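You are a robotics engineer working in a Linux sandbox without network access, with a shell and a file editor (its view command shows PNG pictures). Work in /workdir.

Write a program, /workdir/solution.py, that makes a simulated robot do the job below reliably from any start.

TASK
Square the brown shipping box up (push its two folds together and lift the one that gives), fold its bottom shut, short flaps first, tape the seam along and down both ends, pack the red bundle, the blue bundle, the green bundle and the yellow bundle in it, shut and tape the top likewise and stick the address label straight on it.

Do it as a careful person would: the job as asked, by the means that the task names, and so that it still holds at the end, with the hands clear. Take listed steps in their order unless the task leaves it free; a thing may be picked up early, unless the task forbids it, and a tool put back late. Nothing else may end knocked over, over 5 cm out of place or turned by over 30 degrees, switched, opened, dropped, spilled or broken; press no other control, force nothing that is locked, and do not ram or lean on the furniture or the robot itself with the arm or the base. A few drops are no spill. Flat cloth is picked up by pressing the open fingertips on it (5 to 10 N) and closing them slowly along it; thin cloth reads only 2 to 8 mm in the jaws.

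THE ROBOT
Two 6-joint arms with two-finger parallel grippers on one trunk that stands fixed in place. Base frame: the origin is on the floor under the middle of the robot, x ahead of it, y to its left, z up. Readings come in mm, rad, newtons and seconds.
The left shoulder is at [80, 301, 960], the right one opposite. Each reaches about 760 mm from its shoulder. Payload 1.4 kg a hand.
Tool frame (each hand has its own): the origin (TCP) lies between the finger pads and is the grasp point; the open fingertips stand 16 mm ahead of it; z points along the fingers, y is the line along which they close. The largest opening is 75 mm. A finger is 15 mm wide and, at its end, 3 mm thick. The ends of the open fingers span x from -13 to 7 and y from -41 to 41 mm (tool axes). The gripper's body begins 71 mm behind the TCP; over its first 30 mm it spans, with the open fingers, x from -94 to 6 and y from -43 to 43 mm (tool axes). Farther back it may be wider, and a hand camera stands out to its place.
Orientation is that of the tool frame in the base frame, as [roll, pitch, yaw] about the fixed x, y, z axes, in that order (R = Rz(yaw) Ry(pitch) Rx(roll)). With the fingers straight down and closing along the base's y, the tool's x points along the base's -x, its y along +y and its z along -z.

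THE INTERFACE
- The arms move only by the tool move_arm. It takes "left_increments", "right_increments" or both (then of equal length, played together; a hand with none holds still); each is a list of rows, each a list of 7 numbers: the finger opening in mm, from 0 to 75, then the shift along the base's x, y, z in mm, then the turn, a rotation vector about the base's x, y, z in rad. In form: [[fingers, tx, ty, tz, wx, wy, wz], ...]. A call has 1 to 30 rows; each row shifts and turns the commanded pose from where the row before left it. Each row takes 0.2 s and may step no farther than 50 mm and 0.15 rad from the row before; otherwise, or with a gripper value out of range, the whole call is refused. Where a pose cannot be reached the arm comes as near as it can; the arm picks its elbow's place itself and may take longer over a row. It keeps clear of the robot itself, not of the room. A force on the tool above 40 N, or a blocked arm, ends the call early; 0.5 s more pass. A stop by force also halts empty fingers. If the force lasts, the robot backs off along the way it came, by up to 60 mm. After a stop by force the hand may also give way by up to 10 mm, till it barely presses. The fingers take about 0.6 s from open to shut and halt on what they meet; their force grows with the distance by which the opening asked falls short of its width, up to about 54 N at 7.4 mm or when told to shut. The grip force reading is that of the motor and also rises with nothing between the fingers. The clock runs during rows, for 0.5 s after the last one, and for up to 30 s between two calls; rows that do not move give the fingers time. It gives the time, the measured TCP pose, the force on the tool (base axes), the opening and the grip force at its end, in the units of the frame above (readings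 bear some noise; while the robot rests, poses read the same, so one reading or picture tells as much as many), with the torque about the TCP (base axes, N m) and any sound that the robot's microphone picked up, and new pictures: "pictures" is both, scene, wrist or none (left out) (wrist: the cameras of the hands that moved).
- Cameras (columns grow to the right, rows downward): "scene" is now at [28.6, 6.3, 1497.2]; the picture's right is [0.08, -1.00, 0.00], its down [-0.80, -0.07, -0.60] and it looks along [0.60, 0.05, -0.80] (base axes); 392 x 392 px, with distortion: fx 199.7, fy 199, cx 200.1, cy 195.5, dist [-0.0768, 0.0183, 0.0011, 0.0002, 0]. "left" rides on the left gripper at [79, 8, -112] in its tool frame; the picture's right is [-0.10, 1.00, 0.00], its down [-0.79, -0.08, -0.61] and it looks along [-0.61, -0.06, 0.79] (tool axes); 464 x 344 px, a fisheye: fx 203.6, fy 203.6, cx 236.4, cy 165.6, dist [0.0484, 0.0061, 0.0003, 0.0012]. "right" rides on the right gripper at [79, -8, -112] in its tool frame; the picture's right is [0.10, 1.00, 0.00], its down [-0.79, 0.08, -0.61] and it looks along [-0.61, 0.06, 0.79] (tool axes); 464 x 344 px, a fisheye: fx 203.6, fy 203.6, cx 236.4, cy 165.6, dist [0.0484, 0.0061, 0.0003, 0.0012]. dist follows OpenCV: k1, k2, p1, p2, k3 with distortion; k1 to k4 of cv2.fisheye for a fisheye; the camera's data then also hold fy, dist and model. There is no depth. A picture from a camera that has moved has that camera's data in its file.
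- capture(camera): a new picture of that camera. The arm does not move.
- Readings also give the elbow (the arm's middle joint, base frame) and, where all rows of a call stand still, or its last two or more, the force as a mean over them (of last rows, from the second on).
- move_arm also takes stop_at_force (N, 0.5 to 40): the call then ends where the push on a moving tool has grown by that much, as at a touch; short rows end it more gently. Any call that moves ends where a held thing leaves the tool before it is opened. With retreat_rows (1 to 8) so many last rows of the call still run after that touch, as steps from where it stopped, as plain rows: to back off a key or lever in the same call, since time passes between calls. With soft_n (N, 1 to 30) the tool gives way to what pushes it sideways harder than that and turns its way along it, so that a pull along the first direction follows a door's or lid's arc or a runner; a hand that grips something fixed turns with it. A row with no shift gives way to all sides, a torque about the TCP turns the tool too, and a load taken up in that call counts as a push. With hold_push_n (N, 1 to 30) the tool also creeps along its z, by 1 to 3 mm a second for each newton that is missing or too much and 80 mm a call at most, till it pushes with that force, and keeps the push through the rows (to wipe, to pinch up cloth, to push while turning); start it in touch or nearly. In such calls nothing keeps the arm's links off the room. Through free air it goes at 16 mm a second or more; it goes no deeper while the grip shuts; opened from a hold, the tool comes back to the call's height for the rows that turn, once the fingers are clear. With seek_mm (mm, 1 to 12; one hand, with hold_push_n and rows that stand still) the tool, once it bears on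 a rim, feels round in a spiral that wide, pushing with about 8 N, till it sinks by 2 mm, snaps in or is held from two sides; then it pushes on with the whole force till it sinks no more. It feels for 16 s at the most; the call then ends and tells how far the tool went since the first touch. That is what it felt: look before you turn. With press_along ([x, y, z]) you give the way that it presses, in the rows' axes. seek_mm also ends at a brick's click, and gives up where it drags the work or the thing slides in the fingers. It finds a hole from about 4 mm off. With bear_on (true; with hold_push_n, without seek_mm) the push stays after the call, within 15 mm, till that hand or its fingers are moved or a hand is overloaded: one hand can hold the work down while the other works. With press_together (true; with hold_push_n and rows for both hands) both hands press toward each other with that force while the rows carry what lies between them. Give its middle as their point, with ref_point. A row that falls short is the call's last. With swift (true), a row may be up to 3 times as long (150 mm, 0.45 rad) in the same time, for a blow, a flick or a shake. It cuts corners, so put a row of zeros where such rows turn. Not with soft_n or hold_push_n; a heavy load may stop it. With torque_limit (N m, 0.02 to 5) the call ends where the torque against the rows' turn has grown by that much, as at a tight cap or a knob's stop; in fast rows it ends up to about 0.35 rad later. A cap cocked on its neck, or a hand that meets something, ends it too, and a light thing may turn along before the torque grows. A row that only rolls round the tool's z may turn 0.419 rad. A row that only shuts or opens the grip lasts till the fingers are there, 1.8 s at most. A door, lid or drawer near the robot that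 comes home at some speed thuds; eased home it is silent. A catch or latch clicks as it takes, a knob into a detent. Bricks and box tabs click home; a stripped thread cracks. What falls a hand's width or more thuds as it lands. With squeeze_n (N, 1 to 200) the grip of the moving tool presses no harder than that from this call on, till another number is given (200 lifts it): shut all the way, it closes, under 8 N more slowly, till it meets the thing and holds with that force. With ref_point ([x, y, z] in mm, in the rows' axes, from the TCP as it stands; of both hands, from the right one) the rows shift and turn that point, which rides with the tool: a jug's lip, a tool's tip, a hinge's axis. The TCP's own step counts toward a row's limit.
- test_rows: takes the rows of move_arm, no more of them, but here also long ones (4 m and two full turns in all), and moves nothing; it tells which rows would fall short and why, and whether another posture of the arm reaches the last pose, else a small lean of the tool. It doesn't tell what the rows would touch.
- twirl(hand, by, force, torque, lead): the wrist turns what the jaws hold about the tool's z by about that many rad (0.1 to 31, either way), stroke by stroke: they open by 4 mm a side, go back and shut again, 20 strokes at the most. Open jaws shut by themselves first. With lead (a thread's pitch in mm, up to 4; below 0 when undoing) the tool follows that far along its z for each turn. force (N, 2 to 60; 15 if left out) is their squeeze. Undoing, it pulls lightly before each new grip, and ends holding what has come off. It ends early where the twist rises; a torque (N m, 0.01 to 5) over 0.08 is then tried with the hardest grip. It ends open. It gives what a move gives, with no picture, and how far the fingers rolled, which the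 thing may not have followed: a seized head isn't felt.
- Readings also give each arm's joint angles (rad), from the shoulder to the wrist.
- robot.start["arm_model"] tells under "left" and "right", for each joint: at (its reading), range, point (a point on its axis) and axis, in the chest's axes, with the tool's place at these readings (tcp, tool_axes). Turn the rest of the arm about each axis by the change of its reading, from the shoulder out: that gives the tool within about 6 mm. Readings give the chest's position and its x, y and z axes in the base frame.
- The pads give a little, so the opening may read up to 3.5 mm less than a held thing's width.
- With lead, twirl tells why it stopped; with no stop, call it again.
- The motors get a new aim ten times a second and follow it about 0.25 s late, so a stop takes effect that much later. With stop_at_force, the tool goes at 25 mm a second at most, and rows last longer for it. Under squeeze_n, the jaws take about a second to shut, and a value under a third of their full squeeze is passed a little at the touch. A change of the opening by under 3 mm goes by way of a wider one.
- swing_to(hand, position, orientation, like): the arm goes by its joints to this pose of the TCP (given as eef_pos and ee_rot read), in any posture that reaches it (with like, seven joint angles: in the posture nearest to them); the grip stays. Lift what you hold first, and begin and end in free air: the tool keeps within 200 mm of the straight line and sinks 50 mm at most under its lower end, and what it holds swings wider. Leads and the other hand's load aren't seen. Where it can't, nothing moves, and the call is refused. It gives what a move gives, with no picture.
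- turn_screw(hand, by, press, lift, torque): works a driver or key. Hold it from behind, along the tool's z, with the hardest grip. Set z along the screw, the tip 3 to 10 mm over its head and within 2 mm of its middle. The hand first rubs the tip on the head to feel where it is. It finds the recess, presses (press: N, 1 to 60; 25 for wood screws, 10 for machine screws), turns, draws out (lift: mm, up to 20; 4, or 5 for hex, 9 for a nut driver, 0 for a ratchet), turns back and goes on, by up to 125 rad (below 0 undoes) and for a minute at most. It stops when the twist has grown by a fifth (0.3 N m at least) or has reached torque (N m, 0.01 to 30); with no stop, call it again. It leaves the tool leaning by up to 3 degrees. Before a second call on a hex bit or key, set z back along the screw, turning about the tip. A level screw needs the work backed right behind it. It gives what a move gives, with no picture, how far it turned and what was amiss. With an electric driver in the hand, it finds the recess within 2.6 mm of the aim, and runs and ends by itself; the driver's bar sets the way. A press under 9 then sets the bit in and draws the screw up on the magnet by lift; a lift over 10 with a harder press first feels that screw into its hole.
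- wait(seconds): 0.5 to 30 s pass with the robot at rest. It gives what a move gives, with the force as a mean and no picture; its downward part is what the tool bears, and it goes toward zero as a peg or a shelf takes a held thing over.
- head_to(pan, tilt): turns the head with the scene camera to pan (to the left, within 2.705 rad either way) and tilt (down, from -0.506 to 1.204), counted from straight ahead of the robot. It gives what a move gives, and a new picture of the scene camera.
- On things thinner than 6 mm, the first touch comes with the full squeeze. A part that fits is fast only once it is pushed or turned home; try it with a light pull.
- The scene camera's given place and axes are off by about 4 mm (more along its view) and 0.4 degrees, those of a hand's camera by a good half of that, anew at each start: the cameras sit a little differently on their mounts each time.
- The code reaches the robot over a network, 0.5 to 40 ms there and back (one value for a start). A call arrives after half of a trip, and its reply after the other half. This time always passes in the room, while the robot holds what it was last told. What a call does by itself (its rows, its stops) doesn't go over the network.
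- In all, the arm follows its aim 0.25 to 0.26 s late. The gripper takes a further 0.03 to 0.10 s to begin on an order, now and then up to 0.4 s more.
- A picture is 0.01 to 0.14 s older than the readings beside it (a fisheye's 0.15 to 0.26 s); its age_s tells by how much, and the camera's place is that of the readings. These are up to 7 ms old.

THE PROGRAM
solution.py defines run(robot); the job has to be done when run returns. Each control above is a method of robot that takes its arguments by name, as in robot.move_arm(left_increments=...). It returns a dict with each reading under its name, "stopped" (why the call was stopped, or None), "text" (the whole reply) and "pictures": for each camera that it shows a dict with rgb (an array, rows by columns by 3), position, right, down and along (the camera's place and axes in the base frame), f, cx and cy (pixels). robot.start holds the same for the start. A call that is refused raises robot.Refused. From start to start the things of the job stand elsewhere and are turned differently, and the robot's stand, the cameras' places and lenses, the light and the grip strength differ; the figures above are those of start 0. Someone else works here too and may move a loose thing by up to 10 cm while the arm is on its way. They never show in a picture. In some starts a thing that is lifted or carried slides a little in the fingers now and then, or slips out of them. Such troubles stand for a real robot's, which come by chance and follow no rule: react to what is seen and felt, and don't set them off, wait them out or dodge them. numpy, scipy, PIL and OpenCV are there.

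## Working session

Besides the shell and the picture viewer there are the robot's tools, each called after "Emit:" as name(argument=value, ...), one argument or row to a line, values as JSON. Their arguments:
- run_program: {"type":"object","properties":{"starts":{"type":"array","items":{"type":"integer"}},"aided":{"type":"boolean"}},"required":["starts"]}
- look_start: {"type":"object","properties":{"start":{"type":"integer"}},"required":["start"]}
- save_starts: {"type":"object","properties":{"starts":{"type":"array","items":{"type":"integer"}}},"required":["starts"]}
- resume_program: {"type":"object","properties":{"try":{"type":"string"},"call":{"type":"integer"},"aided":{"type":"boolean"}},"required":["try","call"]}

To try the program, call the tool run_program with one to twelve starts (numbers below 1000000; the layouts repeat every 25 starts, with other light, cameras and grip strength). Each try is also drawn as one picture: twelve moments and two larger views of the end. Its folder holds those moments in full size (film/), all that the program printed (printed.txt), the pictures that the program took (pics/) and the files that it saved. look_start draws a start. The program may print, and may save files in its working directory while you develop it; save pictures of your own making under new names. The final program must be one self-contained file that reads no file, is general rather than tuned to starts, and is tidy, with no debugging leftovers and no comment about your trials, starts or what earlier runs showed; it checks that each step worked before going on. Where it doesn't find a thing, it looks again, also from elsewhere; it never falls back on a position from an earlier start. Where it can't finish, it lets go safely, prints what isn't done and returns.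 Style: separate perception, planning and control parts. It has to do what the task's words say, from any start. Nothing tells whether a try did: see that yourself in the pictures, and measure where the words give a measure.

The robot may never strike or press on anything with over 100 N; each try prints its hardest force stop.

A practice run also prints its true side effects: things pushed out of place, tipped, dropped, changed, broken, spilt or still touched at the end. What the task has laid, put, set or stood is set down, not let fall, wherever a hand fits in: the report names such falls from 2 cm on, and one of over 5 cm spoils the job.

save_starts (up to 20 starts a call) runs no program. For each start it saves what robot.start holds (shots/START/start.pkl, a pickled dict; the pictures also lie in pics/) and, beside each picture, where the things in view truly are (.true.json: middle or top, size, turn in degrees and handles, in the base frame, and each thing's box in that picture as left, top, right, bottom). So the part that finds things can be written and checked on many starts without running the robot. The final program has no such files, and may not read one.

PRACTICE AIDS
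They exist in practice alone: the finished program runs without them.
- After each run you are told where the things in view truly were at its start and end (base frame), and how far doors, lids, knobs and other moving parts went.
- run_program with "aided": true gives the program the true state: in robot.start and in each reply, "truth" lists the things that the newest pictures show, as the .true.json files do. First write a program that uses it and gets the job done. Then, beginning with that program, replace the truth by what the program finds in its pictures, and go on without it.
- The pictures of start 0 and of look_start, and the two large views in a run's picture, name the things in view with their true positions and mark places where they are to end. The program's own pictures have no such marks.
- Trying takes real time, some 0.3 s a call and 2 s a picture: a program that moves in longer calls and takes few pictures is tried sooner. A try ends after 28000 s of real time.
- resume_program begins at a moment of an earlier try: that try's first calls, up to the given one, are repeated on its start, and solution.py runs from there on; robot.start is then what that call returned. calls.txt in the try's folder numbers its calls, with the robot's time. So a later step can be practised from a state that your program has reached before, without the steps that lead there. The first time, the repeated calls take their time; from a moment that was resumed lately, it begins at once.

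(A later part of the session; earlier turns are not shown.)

```bash
cd /workdir && cat src/g1_job.py
```

```text
# ============================================================================
# Control: the steps of the job
# ============================================================================
class Job(Handler):
    def __init__(self, robot):
        super().__init__(robot)
        self.loose, self.gun_home, self.label_spot = ["gun", *BUNDLES], None, None
        self.lane = self.steering = 0.0     # how far left of the seam the roller should run, and its correction

    def steps(self):
        def shutting(end):
            return [(f"folding the {end} shut", self.fold_flaps), (f"taping the {end}", self.tape)]

        return [("looking the table over", self.survey),
                ("making room", self.make_room),
                ("squaring the box up", self.square),
                ("standing the box bottom up", self.stand_up),
                *shutting("bottom"),
                ("turning the box over", self.turn_over),
                *((f"packing the {NAMES[name]}", self.pack, name) for name in BUNDLES),
                *shutting("top"),
                ("sticking the label on", self.label),
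                ("putting the tape gun back", self.put_gun_back)]

    def survey(self):
        """Find everything, and calibrate the arms on the flat box and the instruction card."""
        rig, scene = self.rig, self.scene
        self.park(*self.arms)
        rig.turn_head(0.0)
        views = self.views()
        self.eyes.survey(views[0])
        for name in NAMES:
            if not self.eyes.find(name, views):
                self.locate(name)
        for goals in self.plan.vantage_points():
            with suppress(NoRoom):
                rig.travel(goals)
                views += [rig.view(hand) for hand in HANDS]
        self.park(*self.arms)
        calibration = Calibration(rig.arms, views, scene.box.foot, scene.places["leaflet"])
        if np.median(calibration.agreement) < 0.6 or calibration.agreement[0] < 0.5:
            raise Trouble("the cameras' views of the box don't agree")
        rig.adopt(calibration)
        foot, scene.places["leaflet"] = calibration.things(calibration.values)
        scene.put("box", foot)
        views = self.views()
        scene.places["table"] = find_table(views[0])
        for name in NAMES:
            self.eyes.find(name, views)
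        self.eyes.lit_card, self.gun_home = self.eyes.brightness(views[0], scene.box), scene.frame("gun")

    def make_room(self):
        """Clear the things from around the flat box, and slide it to where both hands reach it well."""
        self.locate("box")
        foot = self.plan.squaring_place()
        self.clear(self.plan.work_zone() + self.plan.squaring_zone(foot), self.loose)
        for _ in range(3):
            if near(self.scene.box.foot, foot, 16, 0.07):
                return
            self.drag("box", self.approach("box", self.plan.slide, foot), 7)
            self.scene.box = self.scene.box.changed(shear=min(self.scene.box.shear, 10))    # the hands flatten it
            self.locate("box", *self.arms)
        raise Trouble("the flat box doesn't slide")

    def square(self):
        """Push the folds together, lift the right one, and bend the walls past square so that they stay there."""
        if self.scene.box.shear > Carton.FLAT:
            if self.is_square():
                return
            self.make_room()
        plan = self.approach("box", self.plan.squaring)
        box, flat = self.scene.box, self.scene.box.raised(Carton.FLAT)
        self.left.push_point, self.right.push_point = TIP, FOLD_FINGER - 8 * EZ
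        self.reach(plan, box.foot, 0.15, rest=1)
        self.rig.settle(*self.arms)
        self.reach(plan, box.foot, step=8)
        if box.shear < 27:
            self.scene.box = flat.raised(15)
            self.open_folds(flat)
        self.overbend(flat)
        if not self.is_square():
            raise Trouble("the box doesn't stay square")

    def is_square(self):
        return 72 < self.eyes.shear(self.views(), [self.scene.box.raised(angle) for angle in (85, 50, 15)]) < 120

    def open_folds(self, flat):
        """The creases give only to a hard push. It has to ease as they do, or the box would snap open."""
        for giving in (7, 11):
            stages = [(2, 0), (2, 28)], [(giving, 28)], [(15, 17), (22, 11), (32, 7), (45, 4)]      # shear, push
            for stage, step in zip(stages, (5, 4, 7)):
                self.rig.move({self.left: [bracing(flat, n) for _, n in stage],
                               self.right: [lifting(flat, *stop) for stop in stage]}, step, rest=3)
            if self.eyes.shear(self.views(), [flat.raised(angle) for angle in (10, 40)]) > 27:
                return
            self.rig.move({self.right: [lifting(flat, angle, 4) for angle in (30, 15, 2)]}, 12)
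        self.scene.box = flat
        raise Trouble("the box doesn't open")

    def overbend(self, flat):
        rig, left, right = self.rig, self.left, self.right
        rising = [lifting(flat, angle, 2) for angle in range(54, 100, 9) if angle > self.scene.box.shear]
        rig.move({left: bracing(flat, 2), right: [*rising, lifting(flat, 100, 1, 3)]}, 12)
        rig.withdraw(left, *np.array([(-10, 45, 50), (-60, 190, 150)]) @ flat.foot[:3, :3].T)
        rig.move({right: [lifting(flat, angle, 1, 2) for angle in range(105, 136, 5)]}, 12)
        rig.wait(4)
        easing_off = zip(range(130, 79, -10), (8, 12, 12, 15, 26, 45))
        rig.move({right: [lifting(flat, angle, up=up) for angle, up in easing_off]}, 10)
        rig.withdraw(right, (-50, -120, 20))

    def stand_up(self):
        if not self.scene.box.upright:
            self.clear(self.plan.work_zone() + self.plan.turning_zone(self.scene.box.foot), self.loose)
            self.quarter_turn([(self.plan.folding_place @ pose(R=rz(90)), -8), *self.plan.feet(9)])

    def true_up(self):
        """With both ends open the box skews easily, and would then collapse. A squeeze by open hands sets it square."""
        scene, place, across = self.scene, self.plan.folding_place, pose(R=rz(90))
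        self.locate("box")
        for remaining in reversed(range(4)):
            skew = self.eyes.shear(self.views(), [scene.box.settled().changed(shear=a) for a in (90, 76, 104)]) - 90
            if not remaining or abs(skew) < 5 and near(scene.box.foot, place, 25, 0.08):
                break
            scene.box = scene.box.changed(foot=scene.box.foot @ across, stance=rz(-90))
            with suppress(NoRoom):
                self.tip(0, [(place @ across, 0)])
        scene.box = scene.box.changed(shear=90.0)

    def turn_over(self):
        """Two quarter turns bring the taped bottom down."""
        feet = self.plan.feet(0)
        self.clear(self.plan.work_zone() + self.plan.turning_zone(feet[0][0]), self.loose)
        while self.scene.box.lower != Carton.SHUT:
            if abs(self.scene.box.yaw) > 10:
                self.tip(0, feet)
            self.quarter_turn(feet)

    def quarter_turn(self, feet):
        with suppress(NoRoom):
            return self.tip(90, feet)
        self.tip(0, self.plan.turning_feet(feet))
        self.tip(90, feet)

    def tip(self, angle, feet):
        """Squeeze the box between the hands, turn it and set it down."""
        plan = self.approach("box", self.plan.turn, angle, feet)
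        before = self.scene.box
        self.reach(plan, before.foot, step=7)
        for arm in self.arms:
            arm.push_point = NAIL
        for way in ([before.foot], plan.way):
            self.rig.move({t.arm: [(t.at(frame), -7.5 * t.arm.side * frame[:3, 1]) for frame in way]
                           for t in plan.touches}, 13, rest=2)
        self.rig.press({arm: EASE for arm in self.arms}, rest=2)
        self.scene.box = plan.result
        self.reach(plan, plan.way[-1], 1)
        if angle and not self.eyes.turned(self.views()[0], plan.result, before.changed(foot=feet[0][0])):
            raise Trouble("the box didn't turn with the hands")

    def bring_box(self, feet, leeway=(32, 0.15)):
        """See to it that the upright box stands near the first of the feet, or at least on one of them."""
        self.locate("box")
        if not near(self.scene.box.foot, feet[0][0], *leeway):
            if self.scene.box.upper == Carton.SHUT:
                self.tip(0, feet)
            else:
                self.swing(feet[0][0])

    def swing(self, foot, *bends):
        """Pinch a flap, bend it to one of these angles, if any, and turn the box by it."""
        rig, left, right = self.rig, self.left, self.right
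        plan = self.approach("box", self.plan.swing, foot, bends)
        box = self.scene.box
        self.reach(plan, box.foot, rest=1)
        rig.jaws({left: SHUT}, rows=4)
        if not 1 < left.width < 8:
            raise Trouble(f"the jaws shut to {left.width:.0f} mm on the flap")
        self.scene.box = plan.result.changed(foot=blend(box.foot, foot, 0.5))
        if bends:
            rig.move({left: plan.way[1:5]}, 12, rest=6)
        if right.push.any():
            rig.withdraw(right, *np.array([(20, 0, 40), (150, 0, 50)]) @ box.foot[:3, :3].T)
        rig.move({left: plan.way[5:-1]}, 20, rest=2)
        self.scene.box = plan.result
        rig.jaws({left: plan.touches[0].width})
        rig.move({left: plan.way[-1]}, 20)

    def stroke(self, plan, arm, angles, newtons):
        """The stops that take a hand with its flap through angles, pushing so hard at each."""
        box, (k, posing) = self.scene.box, plan.result[arm]
        arm.push_point = RIGHT_NAIL if arm.grip else NAIL
        return [(box.foot @ posing(a), -n * (box.foot @ box.flap(k, a))[:3, 0])
                for a, n in np.broadcast(angles, newtons)]

    def fold(self, plan, strokes, step=12, rest=2):
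        self.rig.move({arm: self.stroke(plan, arm, *strokes[arm]) for arm in plan.arms if arm in strokes},
                      step, rest=rest)

    def on_flap(self, arm, k):
        """At what angle the fingertips stand about a flap's hinge, and how far from it."""
        out, _, up = apply(inv(self.scene.box.foot @ self.scene.box.flap(k, 0)) @ arm.pose, arm.push_point)
        return deg(math.atan2(-out, up)), math.hypot(out, up)

    def note_flap(self, k, angle):
        self.scene.box = self.scene.box.bent(k, angle)

    def fold_flaps(self):
        """A long flap jams on short ones that spring up, so it is tucked over them while a hand keeps them down."""
        along = self.plan.taping_feet
        if self.scene.packed and self.scene.box.upper == Carton.OPEN:
            with suppress(NoRoom):      # the box has stood on this flap; leaning in, it would block the short ones
                self.swing(self.scene.box.foot, -14)
        if self.scene.box.upper[2] < 34:
            self.fold_short_flaps()
            self.swing(along[0][0], 72, 69, 66, 62)
        self.bring_box(along, (45, 0.2))
        self.fold_long_flaps()

    def fold_short_flaps(self):
        """Crease the short flaps as far as the contents allow. The right hand stays on its flap."""
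        left, right = self.arms
        if self.scene.box.upper == self.scene.box.lower == Carton.OPEN:
            self.true_up()
        self.bring_box([(self.plan.folding_place, 0)], (32, 0.1))
        limit, firmly = (103, 7) if self.scene.packed else (152, 3.5)
        jobs = {right: (0, -8, limit)} if self.scene.box.upper[2] else {left: (1, -8, 152), right: (0, -8, limit)}
        plan = self.approach("box", self.plan.flaps, jobs)
        for k in (0, 1):
            self.note_flap(k, 88)
        angles = np.arange(2, 153, 10)
        newtons = np.interp(angles, (0, 55), (0, 3.5))
        self.fold(plan, {left: (angles, newtons),
                         right: (np.minimum(angles, limit), np.where(angles > limit, firmly, newtons))})
        self.rig.wait(4)
        short = [arm for arm, (k, *_) in jobs.items() if self.on_flap(arm, k)[0] < (88, 132)[k]]
        angles = np.arange(140, 50, -12)
        self.fold(plan, {left: (angles, 0), right: (np.clip(angles, 100, limit), firmly / 2)}, 15, 0)
        if short:
            raise Trouble(f"the {short[0].name} short flap doesn't fold far enough")

    def fold_long_flaps(self):
        """Crease the long flaps in turn. The left hand stays astride its edge, so the right can't shove the box."""
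        rig, left, right, rests = self.rig, self.left, self.right, self.scene.box.upper
        plan = self.approach("box", self.plan.flaps, {left: (2, rests[2] - 8, 90), right: (3, rests[3] - 8, 90)})
        self.fold(plan, {left: ([rests[2]], 0), right: ([rests[3]], 0)}, rest=0)
        self.fold(plan, {left: (np.linspace(rests[2], 90, 8), np.linspace(1, 8, 8))})
        self.check_long_flap(left, 2)
        stops = self.stroke(plan, right, np.linspace(rests[3], 90, 12), [3, *np.linspace(5, 8, 11)])
        astride = self.stroke(plan, left, [90], 0)[0][0]
        rig.move({left: (astride, -11 * EZ)})
        rig.move({right: stops, left: [(astride, push * (-0.8, -0.8, 0) - 11 * EZ) for _, push in stops]}, 12, rest=2)
        self.check_long_flap(right, 3)
        rig.wait(3)
        self.fold(plan, dict.fromkeys(self.arms, (range(90, 20, -10), (4, 2, 1, 0, 0, 0, 0))), 15, 0)

    def check_long_flap(self, arm, k):
        self.locate("box")
        angle, radius = self.on_flap(arm, k)
        if abs(angle - 90) > 19 or not 35 < radius < 92:
            self.note_flap(k, 0.8 * self.scene.box.upper[k])
            for arm in self.arms:
                self.rig.withdraw(arm, self.scene.box.foot[:3, :3] @ (0, 70 * arm.side, 60))
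            raise Trouble("a long flap jams")
        self.note_flap(k, Carton.AJAR[k])

    def lay_gun_flat(self):
        """Turn a fallen gun back onto its side plate."""
        for _ in range(5):
            self.seek_fallen_gun()
            if self.scene.gun_stance == 0:
                return
            self.shift("gun", [])
        raise Trouble("the tape gun can't be laid the right way up")

    def take_gun(self):
        """Take the gun the way round that taping needs; turn it on the table first if that is out of reach."""
        self.lay_gun_flat()
        for zone in (self.plan.work_zone(), [], []):
            with suppress(NoRoom):
                return self.pick("gun", self.plan.take_gun)
            with suppress(NoRoom):
                self.shift("gun", zone, for_use=True)
        return self.pick("gun", self.plan.take_gun)

    def hold_down(self, plan, newtons):
        self.left.push_point = NAIL
        touch, foot = plan.touches[0], self.scene.box.foot
        ajar = self.scene.box.upper != Carton.SHUT
        self.rig.move({self.left: [touch.at(foot, 0.65), (touch.at(foot, 0.35), -EZ * 6 * ajar),
                                   (touch.at(foot), -EZ * 10 * ajar), (touch.at(foot), -EZ * newtons)]},
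                      8, rest=2)
        self.scene.box = self.scene.box.changed(upper=Carton.SHUT)

    def roll(self, *stops, step=7):
        """Take the roller through stops (along the seam, height, tilt, push along, push down); tell what was heard."""
        box, arm = self.scene.box, self.right
        self.rig.heard, arm.push_point = "", apply(inv(arm.grasp), ROLLER)
        lane = box.foot @ pose(EY * (self.lane + self.steering))
        self.rig.move({arm: [(lane @ rolling(box, *stop) @ arm.grasp, -ahead * lane[:3, 0] - down * EZ)
                             for *stop, ahead, down in stops]}, step, rest=2)
        return self.rig.heard

    def lay(self, along_seam, tilt):
        """Roll on along the lid. If the tape isn't heard coming off the roll, press harder and to either side."""
        arm, lane = self.right, self.lane
        for self.lane, push in ((lane, 9), (lane + 7, 10), (lane - 7, 11), (lane, 11)):
            heard = self.roll((along_seam, 12, tilt, 0, push))
            if "snap" in heard:
                raise Trouble("the tape parted too early")
            astray = apply(inv(self.scene.box.foot) @ arm.pose @ inv(arm.grasp), ROLLER)[1] - self.lane
            self.steering -= np.clip(0.7 * astray, -5, 5)
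            if "rip" in heard:
                return

    def tape(self):
        """Lay one strip up the far end, along the seam and down the near end."""
        if self.seam_is_taped():
            return
        self.bring_box(self.plan.taping_feet, (32, 0.15) if self.plan.can_tape() else (5, 0.03))
        if not self.right.thing:
            self.take_gun()
        self.start_strip()
        self.finish_strip()
        self.park(self.left)
        self.set_aside(self.right)
        if not self.seam_is_taped():
            raise Trouble("the tape doesn't cover the whole seam")

    def seam_is_taped(self):
        """Whether it is, all along. Even a bit of tape at its far end keeps the flaps shut."""
        self.scene.box = self.scene.box.changed(upper=Carton.AJAR)
        self.park(*self.arms)
        self.scene.box = self.scene.box.changed(upper=Carton.SHUT)
        self.locate("box")
        taped = self.eyes.tape(self.views()[0], self.scene.box)
        if not taped[1:4].all():
            self.scene.box = self.scene.box.changed(upper=Carton.AJAR)
        return taped.mean() > 0.9 and taped[-1]

    def start_strip(self):
        """While the left hand holds the flaps down, roll up the far end and a short way along the seam."""
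        rig, right = self.rig, self.right
        waiting = shifted(rolling(self.scene.box, -168, 20, 78), (0, -60, 0))
        rig.travel({right: self.scene.box.foot @ waiting @ right.grasp})
        self.hold_down(self.approach("box", self.plan.hold), 17)
        self.locate("box", self.left)
        self.check_grasp(right)
        self.lane = self.steering = 0
        self.roll((-165, 10, 87, 0, 0), (-160, -46, 87, 0, 0), step=20)
        rig.settle(right)
        for self.lane, height, push in ((1, -46, 6.5), (1, -38, 7.5), (-11, -40, 7.5), (13, -40, 7.5)):
            if "rip" in self.roll((-148, height, 87, 0, 0), (-136, height, 87, 0, 0), (-136, height, 87, push, 0)):
                break
        else:
            raise Trouble("the tape doesn't take hold on the box's end")
        self.roll((-136, -17, 87, 6.5, 0), (-136, -16, 87, 0, 0))
        self.steering = 7
        self.roll((-140, -4, 85, 0, 0), (-140, 30, 70, 0, 0), (-110, 32, 58, 0, 0), (-110, 20, 55, 0, 0),
                  (-110, 12, 55, 0, 1), (-110, 12, 55, 0, 9), step=12)
        self.lay(-64, 55)
        self.roll((-68, 12, 55, 0, 3))

    def finish_strip(self):
        """The left hand makes way and holds the box beside the seam; roll on, down the near end, and part the tape."""
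        rig, left, foot = self.rig, self.left, self.scene.box.foot
        beside = self.plan.hold(beside=True)
        rig.move({left: [(shifted(left.goal, foot[:3, :3] @ way), -EZ * newtons)
                         for way, newtons in (((-8, 0, 0), 3), ((-45, 15, 8), 0), ((-55, 120, 35), 0))]}, 20)
        left.grip = beside.touches[0].width
        rig.travel({left: beside.touches[0].at(foot, 1)})
        self.hold_down(beside, 10)
        for along_seam, tilt in ((0, 50), (55, 46), (110, 42)):
            self.lay(along_seam, tilt)
        self.steering *= 0.4
        self.roll((116, 14, 40, 0, 2), (135, 14, 40, 0, 0), (155, 10, 40, 0, 0), (150, -14, 40, 0, 0))
        rig.press({left: -17 * EZ})
        self.roll((136, -14, 40, 0, 0), (136, -14, 40, -7, 0))
        for self.lane, push in ((self.lane, 7), (self.lane + 8, 8.5), (self.lane - 8, 8.5)):
            if "rip" in self.roll((136, -56, 40, -push, 0)):
                break
        else:
            raise Trouble("the tape doesn't stick to the box's near end")
        self.roll((136, -56, 40, 0, 0))
        rig.move({self.right: self.plan.parting()}, 15)
        rig.withdraw(left, (0, 40, 60))

    def gun_is_back(self, *arms):
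        self.locate("gun", *arms)
        return near(self.scene.frame("gun"), self.gun_home, 40, 0.25)

    def put_gun_back(self):
        self.lay_gun_flat()
        self.park(*self.arms)
        if self.gun_is_back():
            return
        self.locate("box")
        if not self.plan.gun_returns(self.gun_home):
            self.tip(0, self.plan.feet(0, aside=70))
        plan = self.pick("gun", lambda: self.plan.move("gun", self.plan.gun_returns(self.gun_home)))
        self.put(plan)
        if not self.gun_is_back(self.right):
            raise Trouble("the tape gun isn't back in its place")
        self.park(*self.arms)

    def lay_ready(self, name):
        """Shift a bundle to where it can be taken for packing. If it is hemmed in, first shift what lies nearest."""
        zone = [Block(self.plan.packing_place, (290, 240, 400))]
        with suppress(NoRoom):
            return self.shift(name, zone, for_use=True)
        for neighbour in self.plan.neighbours(name):
            with suppress(NoRoom):
                if neighbour == "box":
                    self.swing(self.plan.feet(0, aside=-25)[0][0])
                else:
                    self.shift(neighbour, zone + [Drum(self.scene.frame(name), (260, 260, 200))])
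                return self.shift(name, zone, for_use=True)
        raise Trouble(f"the {NAMES[name]} is out of the hand's reach")

    def pack(self, name):
        self.park(*self.arms)
        if self.scene.knows(name) or not self.slipped_in(name):
            self.take_bundle(name)
            self.lower_bundle(name)
        self.loose.remove(name)

    def slipped_in(self, name):
        """Whether a bundle that was lost on the way lies in the box."""
        self.locate("box")
        with suppress(NoRoom):
            self.rig.travel({self.left: self.plan.peering()})
            self.eyes.packed(name, self.rig.view("left"))
        self.park(self.left)
        return name in self.scene.packed

    def take_bundle(self, name):
        for _ in range(6):
            self.bring_box([(self.plan.packing_place, 0)])
            with suppress(NoRoom):
                return self.pick(name, self.plan.take_for_packing, name)
            self.lay_ready(name)
        raise Trouble(f"the {NAMES[name]} can't be taken so that it fits into the box")

    def lower_bundle(self, name):
        rig, arm = self.rig, self.left
        rig.travel({arm: self.scene.box.foot @ choose(self.plan.lowering(arm.grasp), "lower the bundle")[0]})
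        self.locate("box", arm)
        way = [self.scene.box.foot @ T for T in choose(self.plan.lowering(arm.grasp), "lower the bundle")]
        rig.move({arm: way[0]})
        rig.settle(arm)
        rig.move({arm: way[1:-1]}, 20, rest=1)
        rig.settle(arm, rounds=1)
        rig.move({arm: shifted(way[-1], -EZ)}, 10, rest=2)
        place = arm.pose @ inv(arm.grasp)
        self.release(arm, arm.width + 10)
        rig.move({arm: way[-2::-1]}, 20, rest=1)
        if not self.eyes.packed(name, rig.view(arm.name), pose(place[:3, 3], rz(bearing(place[:3, 0])))):
            raise Trouble(f"the {NAMES[name]} doesn't show in the box")

    def label(self):
        """Peel the label off its feeder and stick it on one half of the lid, along the seam."""
        if not self.label_spot:
            if not self.right.thing:
                self.peel()
            self.stick()
        self.press_label(*self.label_spot)
        self.locate("box")
        wanted = self.scene.box.foot @ self.scene.box.lid @ pose(EY * self.label_spot[0])
        seen = self.eyes.label(self.views(), wanted)
        if seen is None or gap(seen, wanted)[0] > 40:
            self.label_spot = None
            raise Trouble("the label doesn't show on the lid")
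        if gap(seen, wanted)[1] > rad(10):
            raise Spoilt("the label isn't straight")

    def peel(self):
        rig, arm = self.rig, self.right
        self.park(*self.arms)
        self.locate("box")
        for _ in range(3):
            if not self.plan.label_plans(self.scene.box, self.plan.peelings("gun")):
                self.tip(0, self.plan.label_feet())
                self.locate("box")
        round_feeder = [Drum(self.scene.frame("feeder"), (420, 420, 200))]
        for remedy in (self.put_gun_back, partial(self.shift, "gun", round_feeder)):
            if not self.plan.label_plans(self.scene.box, self.plan.peelings()):
                with suppress(NoRoom):
                    remedy()
        plan = self.approach("feeder", self.plan.take_label)
        self.reach(plan, self.scene.frame("feeder"), step=8, rest=1)
        rig.settle(arm)
        rig.jaws({arm: SHUT}, rows=5)
        rig.move({arm: [shifted(arm.goal, EZ * up) for up in (8, 50, 110)]}, 7)
        arm.carry("label", plan.result)
        if not self.eyes.label_taken(self.views(arm)):
            arm.carry(None)
            raise Trouble("the label is still on its feeder")

    def stick(self):
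        """Lay the label's far end on the lid, and hold it there while the jaws slide off."""
        rig, left, right, box, grasp = self.rig, self.left, self.right, self.scene.box, self.right.grasp
        side, slope, turn = best_few(self.plan.sticking(box, grasp), 1, -np.inf)[0][1]
        rig.travel({right: laying(box, side, slope, 110) @ grasp,
                    left: self.plan.smoothing(30, side + 120, turn).at(box.foot, 2)})
        self.locate("box", left)
        box = self.scene.box
        rig.move({right: laying(box, side, slope, 100) @ grasp})
        rig.settle(right)
        rig.move({right: [laying(box, side, slope, h) @ grasp for h in (70, 55, 40, 28, 15)]}, 5, rest=2)
        self.smooth(30, side, turn)
        right.carry(None)
        self.label_spot = side, turn
        rig.jaws({right: 8}, rows=4)
        for stop, step in zip(slipping_off(right.goal), (4, 10)):
            rig.move({right: stop}, step, rest=1)
        rig.withdraw(left, EZ * 40)

    def press_label(self, side, turn):
        self.park(*self.arms)
        self.rig.travel({self.left: self.plan.smoothing(0, side, turn).at(self.scene.box.foot, 1)})
        for x in (0, -32):
            self.smooth(x, side, turn)
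        self.rig.withdraw(self.left, EZ * 50)
        self.park(self.left)

    def smooth(self, *spot):
        arm, touch, foot = self.left, self.plan.smoothing(*spot), self.scene.box.foot
        arm.grip, arm.push_point = touch.width, NAIL
        self.rig.move({arm: [(arm.goal, EASE), shifted(arm.goal, EZ * 25 * arm.push.any()), touch.at(foot, 1)]}, 15)
        self.rig.move({arm: [touch.at(foot), (touch.at(foot), -9 * EZ)]}, 6, rest=4)


def run(robot):
    job = Job(robot)
    steps = job.steps()
    for k, (_, step, *args) in enumerate(steps):
        try:
            job.attempt(step, *args)
        except Exception as trouble:        # whatever it is, the hands must not stay on the work
            print(f"Giving up: {trouble}. Not done: {'; '.join(s[0] for s in steps[k:])}.")
            job.let_go()
            return
    print("The box is packed, taped and labelled.")
```

```bash
cd /workdir && cat src/c0_view.py src/c1_match.py; cat stays2.py; cat t4.py; cat t5.py
```

```text
# ============================================================================
# Perception: pictures and colours
# ============================================================================
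COLOURS = {"brown": (33, 0.03, 0.27), "orange": (30, 0.25, 0.5), "red": (3, 0.05, 0.55), "yellow": (53, 0.05, 0.45),
           "green": (122, 0.03, 0.3), "blue": (-143, 0.03, 0.4)}    # hue; saturation from none to all of it


def ramp(value, none, full):
    return np.clip((value - none) / (full - none), 0, 1)


def lookup(image, pixels):
    return cv2.remap(image, pixels.astype(np.float32), None, cv2.INTER_LINEAR)


def chroma(rgb):
    """Hue and saturation, as a complex number."""
    r, g, b = np.moveaxis(rgb, -1, 0)
    return (2 * r - g - b + 1.732j * (g - b)) / (r + g + b + 12)


def likeness(rgb, colour, level=1.0):
    """How much (0 to 1) each pixel shows of a colour. Level is the brightness of the surroundings."""
    tint = chroma(rgb)
    if colour in COLOURS:
        hue, none, full = COLOURS[colour]
        tint = tint * np.exp(-1j * rad(hue))
        share = ramp(tint.real, none, full) * ramp(np.abs(tint.imag) - 0.15 * tint.real, 0.08, 0.03)
    else:
        limits = (1.05, 1.4) if colour == "white" else (0.95, 0.65)
        share = ramp(rgb.mean(-1) / level, *limits) * ramp(np.abs(tint), 0.3, 0.15)
    return share.astype(np.float32)


class View:
    """One picture with its lens and its camera's pose."""

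    def __init__(self, picture, camera="scene"):
        self.camera, self.q = camera, None
        self.rgb = np.asarray(picture["rgb"], np.uint8)
        U, _, Vt = np.linalg.svd(np.column_stack([picture[k] for k in ("right", "down", "along")]))
        self.pose = self.nominal = pose(picture["position"], U @ Vt)
        self.focal = vec(picture["f"], picture.get("fy", picture["f"]))
        self.centre = vec(picture["cx"], picture["cy"])
        self.fisheye = picture.get("model") == "fisheye"
        self.dist = np.r_[picture.get("dist", []), np.zeros(5)][:5]
        self.clear = np.zeros(self.rgb.shape[:2], np.uint8)     # where the robot doesn't hide the room
        cv2.circle(self.clear, tuple(self.centre.astype(int)), 228 if self.fisheye else 1000, 1, -1)

    def _bend(self, xy):
        k1, k2, p1, p2, k3 = self.dist
        x, y = xy[..., 0], xy[..., 1]
        r2 = np.minimum(x * x + y * y, 4.0)
        g = 1 + r2 * (k1 + r2 * (k2 + r2 * k3))
        return np.stack([x * g + 2 * p1 * x * y + p2 * (r2 + 2 * x * x),
                         y * g + p1 * (r2 + 2 * y * y) + 2 * p2 * x * y], -1)

    def _fish(self, a):
        k, a2 = self.dist, a * a
        return a * (1 + a2 * (k[0] + a2 * (k[1] + a2 * (k[2] + a2 * k[3]))))

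    def project(self, points, camera=None):
        c = apply(inv(self.pose if camera is None else camera), points)
        if self.fisheye:
            r = np.maximum(np.hypot(c[..., 0], c[..., 1]), 1e-9)
            xy = c[..., :2] * (self._fish(np.arctan2(r, c[..., 2])) / r)[..., None]
        else:
            xy = self._bend(c[..., :2] / np.maximum(c[..., 2:], 1.0))
        return xy * self.focal + self.centre

    def sample(self, points, image=None):
        """The picture's values at a grid of points in space."""
        return lookup(self.rgb if image is None else image, self.project(points))

    def hide(self, middles, radii, margin=9.0):
        """Blank out what balls in space cover."""
        local = apply(inv(self.pose), middles)
        far = np.linalg.norm(local, axis=1)
        seen = (far > radii + 50) & (local[:, 2] > 0.3 * far)
        sizes = (radii + margin) * self.focal[0] / (far if self.fisheye else np.maximum(local[:, 2], 1) * 0.85)
        for pixel, size in zip(self.project(middles[seen]).round().astype(int), sizes[seen]):
            cv2.circle(self.clear, tuple(pixel), int(size), 0, -1)
        self.clear = cv2.morphologyEx(self.clear, cv2.MORPH_OPEN, np.ones((7, 7)))

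    @cached_property
    def balanced(self):
        """The picture without its colour cast."""
        rgb = self.rgb.astype(np.float32)
        pixels = rgb[(rgb.max(-1) < 245) & (rgb.min(-1) > 55)][::7]
        tint = chroma(pixels)
        grey = np.abs(tint) <= np.percentile(np.abs(tint), 30)
        for _ in range(4):
            grey = np.abs(tint - tint[grey].mean()) <= max(0.06, np.percentile(np.abs(tint - tint[grey].mean()), 10))
        cast = pixels[grey].mean(0) * np.float32([0.98, 1.0, 1.025])
        return rgb * (cast.mean() / cast)


class Patch:
    """A view redrawn on the x-y plane of a frame."""

    def __init__(self, view, frame, half_size, pitch, hidden_by=()):
        self.frame, self.pitch = frame, pitch
        self.corner, self.eye = -np.array(half_size, float), apply(inv(frame), view.pose[:3, 3])
        x, y = np.meshgrid(*(np.arange(-h, h, pitch) for h in half_size))
        pixels = view.project(apply(frame, np.dstack([x, y, 0 * x])))
        self.rgb, self.clear = lookup(view.balanced, pixels), lookup(view.clear, pixels)
        for block in hidden_by:
            self.paint(self.clear, block.corners(), 0)
        self.level = np.median(self.rgb[self.clear > 0].mean(-1)) + 1 if self.clear.any() else 1.0

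    def paint(self, canvas, corners, value):
        """Draw the outline of a convex body, as far as it lies ahead of the camera."""
        rays = apply(inv(self.frame), corners) - self.eye
        depth = -rays[:, 2:] - 25
        if depth.min() < 0:
            ahead = depth[:, 0] > 0
            a, b, da, db = rays[ahead, None], rays[~ahead], depth[ahead, None], depth[~ahead]
            rays = np.vstack([rays[ahead], *(a + (b - a) * da / (da - db))])
        if len(rays):
            pixels = (self.eye[:2] - rays[:, :2] * self.eye[2] / rays[:, 2:] - self.corner) / self.pitch
            cv2.fillConvexPoly(canvas, cv2.convexHull(np.round(pixels * 16).astype(np.int32)), value, shift=4)

    def evidence(self, colour):
        """For (over 0) or against this colour; 0 where the view is hidden. White in shadow looks like the table."""
        against, favour = (-0.15, 0.4) if colour == "white" else (-1, 1)
        return (against + (favour - against) * likeness(self.rgb, colour, self.level)) * self.clear


# ============================================================================
# Perception: finding things by their coloured outlines
# ============================================================================
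def climb(merit, start, steps, rounds=5):
    """Pattern search for the values with the highest merit."""
    best = np.array(start, float)
    top = merit(best)
    moves = np.diag(np.array(steps, float))
    moves = [*moves, *(a + s * b for i, a in enumerate(moves) for b in moves[:i] for s in (1, -1))]
    for scale in 0.5 ** np.arange(rounds):
        for _ in range(12):
            before = top
            for move, sign in product(moves, (1, -1)):
                trial = best + sign * scale * move
                value = merit(trial)
                if value > top:
                    best, top = trial, value
            if top == before:
                break
    return best


class Overlay:
    """Lays coloured parts over a patch and tells how well they fit."""

    def __init__(self, patch, parts):
        self.patch = patch
        self.colours = sorted({p.colour for p in parts if p.colour})
        self.evidence = [patch.evidence(c) for c in self.colours]

    def masks(self, parts, place):
        canvas, eye = np.zeros_like(self.patch.clear), apply(inv(place) @ self.patch.frame, self.patch.eye)
        for part in parts:
            if part.shows_from(eye):
                self.patch.paint(canvas, apply(place, part.corners()), [None, *self.colours].index(part.colour))
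        return [canvas == 1 + k for k in range(len(self.colours))]

    def merit(self, parts, place):
        return sum(e[m].sum() for e, m in zip(self.evidence, self.masks(parts, place)))

    def tally(self, parts, place):
        """Pixel counts: of the thing, of it in view, of the right colour there, and of that colour just around it."""
        masks = self.masks(parts, place)
        whole = np.any(masks, axis=0)
        size = 2 * int(0.07 * math.sqrt(whole.sum())) + 3
        around = (cv2.dilate(whole.astype(np.uint8), np.ones((size, size))) > 0) & ~whole
        return (whole.sum(), self.patch.clear[whole].sum(), sum((e[m] > 0).sum() for e, m in zip(self.evidence, masks)),
                sum((e[around] > 0).sum() for e, c in zip(self.evidence, self.colours) if c != "dark"))


class Sighting:
    """A thing fitted into views, starting from a guess. Shape gives its parts for any further unknowns."""

    def __init__(self, views, shape, guess, hidden_by=(), unknowns=(), steps=()):
        parts = shape(*unknowns)
        corners = np.vstack([p.corners() for p in parts if p.colour])
        middle, radius = (corners.max(0) + corners.min(0)) / 2, np.linalg.norm(np.ptp(corners, axis=0)) / 2
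        centre, half = apply(guess, middle), 1.25 * radius + 40
        overlays = [Overlay(Patch(v, pose(centre, aim(v.pose[:3, 3] - centre, EX + 0.01 * EY)),
                                  (half, half), half / 110, hidden_by), parts) for v in views]
        start, steps = vec(0, 0, 0, *unknowns), vec(8, 8, deg(8 / radius), *steps)

        def guessed(v):
            return shape(*v[3:]), guess @ pose(middle + (v[0], v[1], 0), rz(v[2])) @ pose(-middle)

        def merit(v):
            thing = guessed(v)
            return sum(o.merit(*thing) for o in overlays) - 3 * np.abs((v - start) / steps).sum()

        best = climb(merit, start, steps)
        parts, self.place = guessed(best)
        self.unknowns = best[3:]
        self.explains = merit(best) * half ** 2     # how much of the picture; for comparing different shapes
        whole, clear, inside, spilt = np.array([o.tally(parts, self.place) for o in overlays], float).T
        self.shown = (clear / np.maximum(whole, 1)).max()
        self.worth = ramp(self.shown, 0.05, 0.35) * inside.sum() / max((clear + spilt).sum(), 1)     # 1 is perfect


def likely_places(view, parts, guess, half_size, turns, hidden_by=(), count=4):
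    """The places, within half_size of a guess, at which the parts best cover their colours."""
    frame = pose(guess[:3, 3])
    overlay = Overlay(Patch(view, frame, half_size, 4.0, hidden_by), parts)
    found = []
    for turn in turns:
        place = nudged(guess, 0, 0, turn)
        masks = overlay.masks(parts, place)
        whole = np.any(masks, axis=0)
        x, y, w, h = cv2.boundingRect(np.uint8(whole))
        shown, *merits = (cv2.matchTemplate(np.float32(image), np.float32(m[y:y + h, x:x + w]), cv2.TM_CCORR)
                          / max(m.sum(), 1)
                          for image, m in zip([overlay.patch.clear, *overlay.evidence], [whole, *masks]))
        _, top, _, (u, v) = cv2.minMaxLoc(sum(merits) - 2 * ramp(shown, 0.35, 0.15))
        found.append((top, nudged(place, 4.0 * (u - x), 4.0 * (v - y), 0)))
    places = []
    for _, place in sorted(found, key=lambda f: -f[0]):
        if not any(near(place, better, 70, 0.4) for better in places):
            places.append(place)
    return places[:count]


def along(segments, count):
    """Points spread over segments, and the segments' directions there."""
    segments = np.asarray(segments, float)
    s = np.linspace(0.04, 0.96, count)[:, None]
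    points = segments[:, :1] * (1 - s) + segments[:, 1:] * s
    return points.reshape(-1, 3), np.repeat([unit(b - a) for a, b in segments], count, axis=0)


def edge_pixels(view, points, directions, camera=None):
    """Where edge points show, and the picture's direction toward the edge's left (seen from above or the front)."""
    pixels = view.project(points, camera)
    tangent = view.project(points + directions, camera) - pixels
    return pixels, tangent[..., ::-1] * (1, -1) / (np.linalg.norm(tangent, axis=-1, keepdims=True) + 1e-9)


def contrast(view, points, directions, blur):
    """By what share the picture is brighter on the left of each edge point than on its right."""
    shade = cv2.GaussianBlur(np.log(view.balanced.mean(-1) + 20), (0, 0), blur)
    pixels, left = edge_pixels(view, points, directions)
    a, b = pixels + 1.3 * blur * left, pixels - 1.3 * blur * left
    return (lookup(shade, a) - lookup(shade, b)) * lookup(view.clear, a) * lookup(view.clear, b)


LEAFLET_EDGES = along([LEAFLET.corners()[list(ends)] for ends in ((2, 0), (0, 1), (1, 3), (3, 2))], 16)


def find_leaflet(view):
    """The foot of the instruction card that leans behind the box."""
    points, directions = LEAFLET_EDGES
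    feet = lattice(np.arange(540, 920, 5), np.arange(-300, 350, 5), [TABLE])
    turns = range(-20, 21, 2)
    merit = np.array([np.clip(contrast(view, points @ rz(t).T + feet[:, None], directions @ rz(t).T, 1.0), -0.15, 0.15)
                      .mean(1) for t in turns])
    turn, foot = np.unravel_index(merit.argmax(), merit.shape)
    return pose(feet[foot], rz(turns[turn]))


def find_table(view):
    """The middle of the table's front edge: the farthest long line across, and between its two side edges."""
    def strength(segments, places):
        points, directions = along(segments, 50)
        rows = np.array([apply(T, points) for T in places]), np.array([directions @ T[:3, :3].T for T in places])
        return np.minimum(np.abs(contrast(view, *rows, 0.7)), 0.1).mean(1) / 0.1

    places = [pose((x, 0, TABLE), rz(turn)) for x in range(160, 420, 3) for turn in np.arange(-14, 14.1, 0.5)]
    front = strength([((0, -520, 0), (0, 520, 0))], places)
    farthest = max(T[0, 3] for T, s in zip(places, front) if s > 0.75 * front.max())
    edge = max(zip(places, front), key=lambda f: f[1] * (f[0][0, 3] > farthest - 7))[0]
    places = [edge @ pose(EY * y) for y in range(-220, 221, 4)]
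    return places[strength([((20, y, 0), (700, y, 0)) for y in (-650, 650)], places).argmax()]


import sys,glob,os
exec(open('/workdir/jb.py').read())
def cases():
    for fn in sorted(glob.glob('/workdir/tmp/stays/*.pkl')):
        name,V,state,truth=pickle.load(open(fn,'rb')); sc=Scene(); sc.__dict__.update(rich(pickle.loads(state))['scene']); W=[]
        for d in V: v=View.__new__(View); v.__dict__.update(d); W.append(v)
        yield os.path.basename(fn)[9:-4],name,W,sc,truth
exec(open('/workdir/stays2.py').read())
ims=[]
for tag,name,V,sc,truth in cases():
    fr=sc.frame(name); v=V[1]; eye=apply(inv(fr),v.pose[:3,3])
    def share(fr):
        if name=='gun': pts=np.array([ROLL+(47*math.cos(a),47*math.sin(a),24) for a in np.linspace(0,6.28,40)]); col='orange'
        else: pts=lattice(range(-16,17,4),range(-16,17,4),[17]); col=name
        P=apply(fr,pts)[None]; out=[]
        for w in V:
            c=w.sample(P,w.clear); out.append((likeness(w.sample(P,w.balanced),col)*c).sum()/max(c.sum(),1) if c.mean()>.2 else np.nan)
        return out
    e=(np.array(truth[0]['centre'])-fr[:3,3]).round() if truth and name!='gun' else ''
    print(tag,name,'eye',eye[[0,2]].round(),'scene %.2f wrist %.2f'%tuple(share(fr)),'off',' '.join('%.2f'%share(fr@pose(EX*d))[1] for d in(-50,-30,30,50)))
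exec(open('/workdir/stays2.py').read())
for tag,name,V,sc,truth in cases():
    fr=sc.frame(name); eye=apply(inv(fr),V[1].pose[:3,3]); out=[]
    for d in(0,-75,-45,45,75):
        g=fr@pose(EX*d); s=Sighting(V,lambda:sc.parts(name),g,sc.blocks(name,'table')); out+=[gap(s.place,g)[0],s.worth,s.shown]
    print(tag,name,round(eye[0]),round(eye[2]),*np.round(out,2))
```

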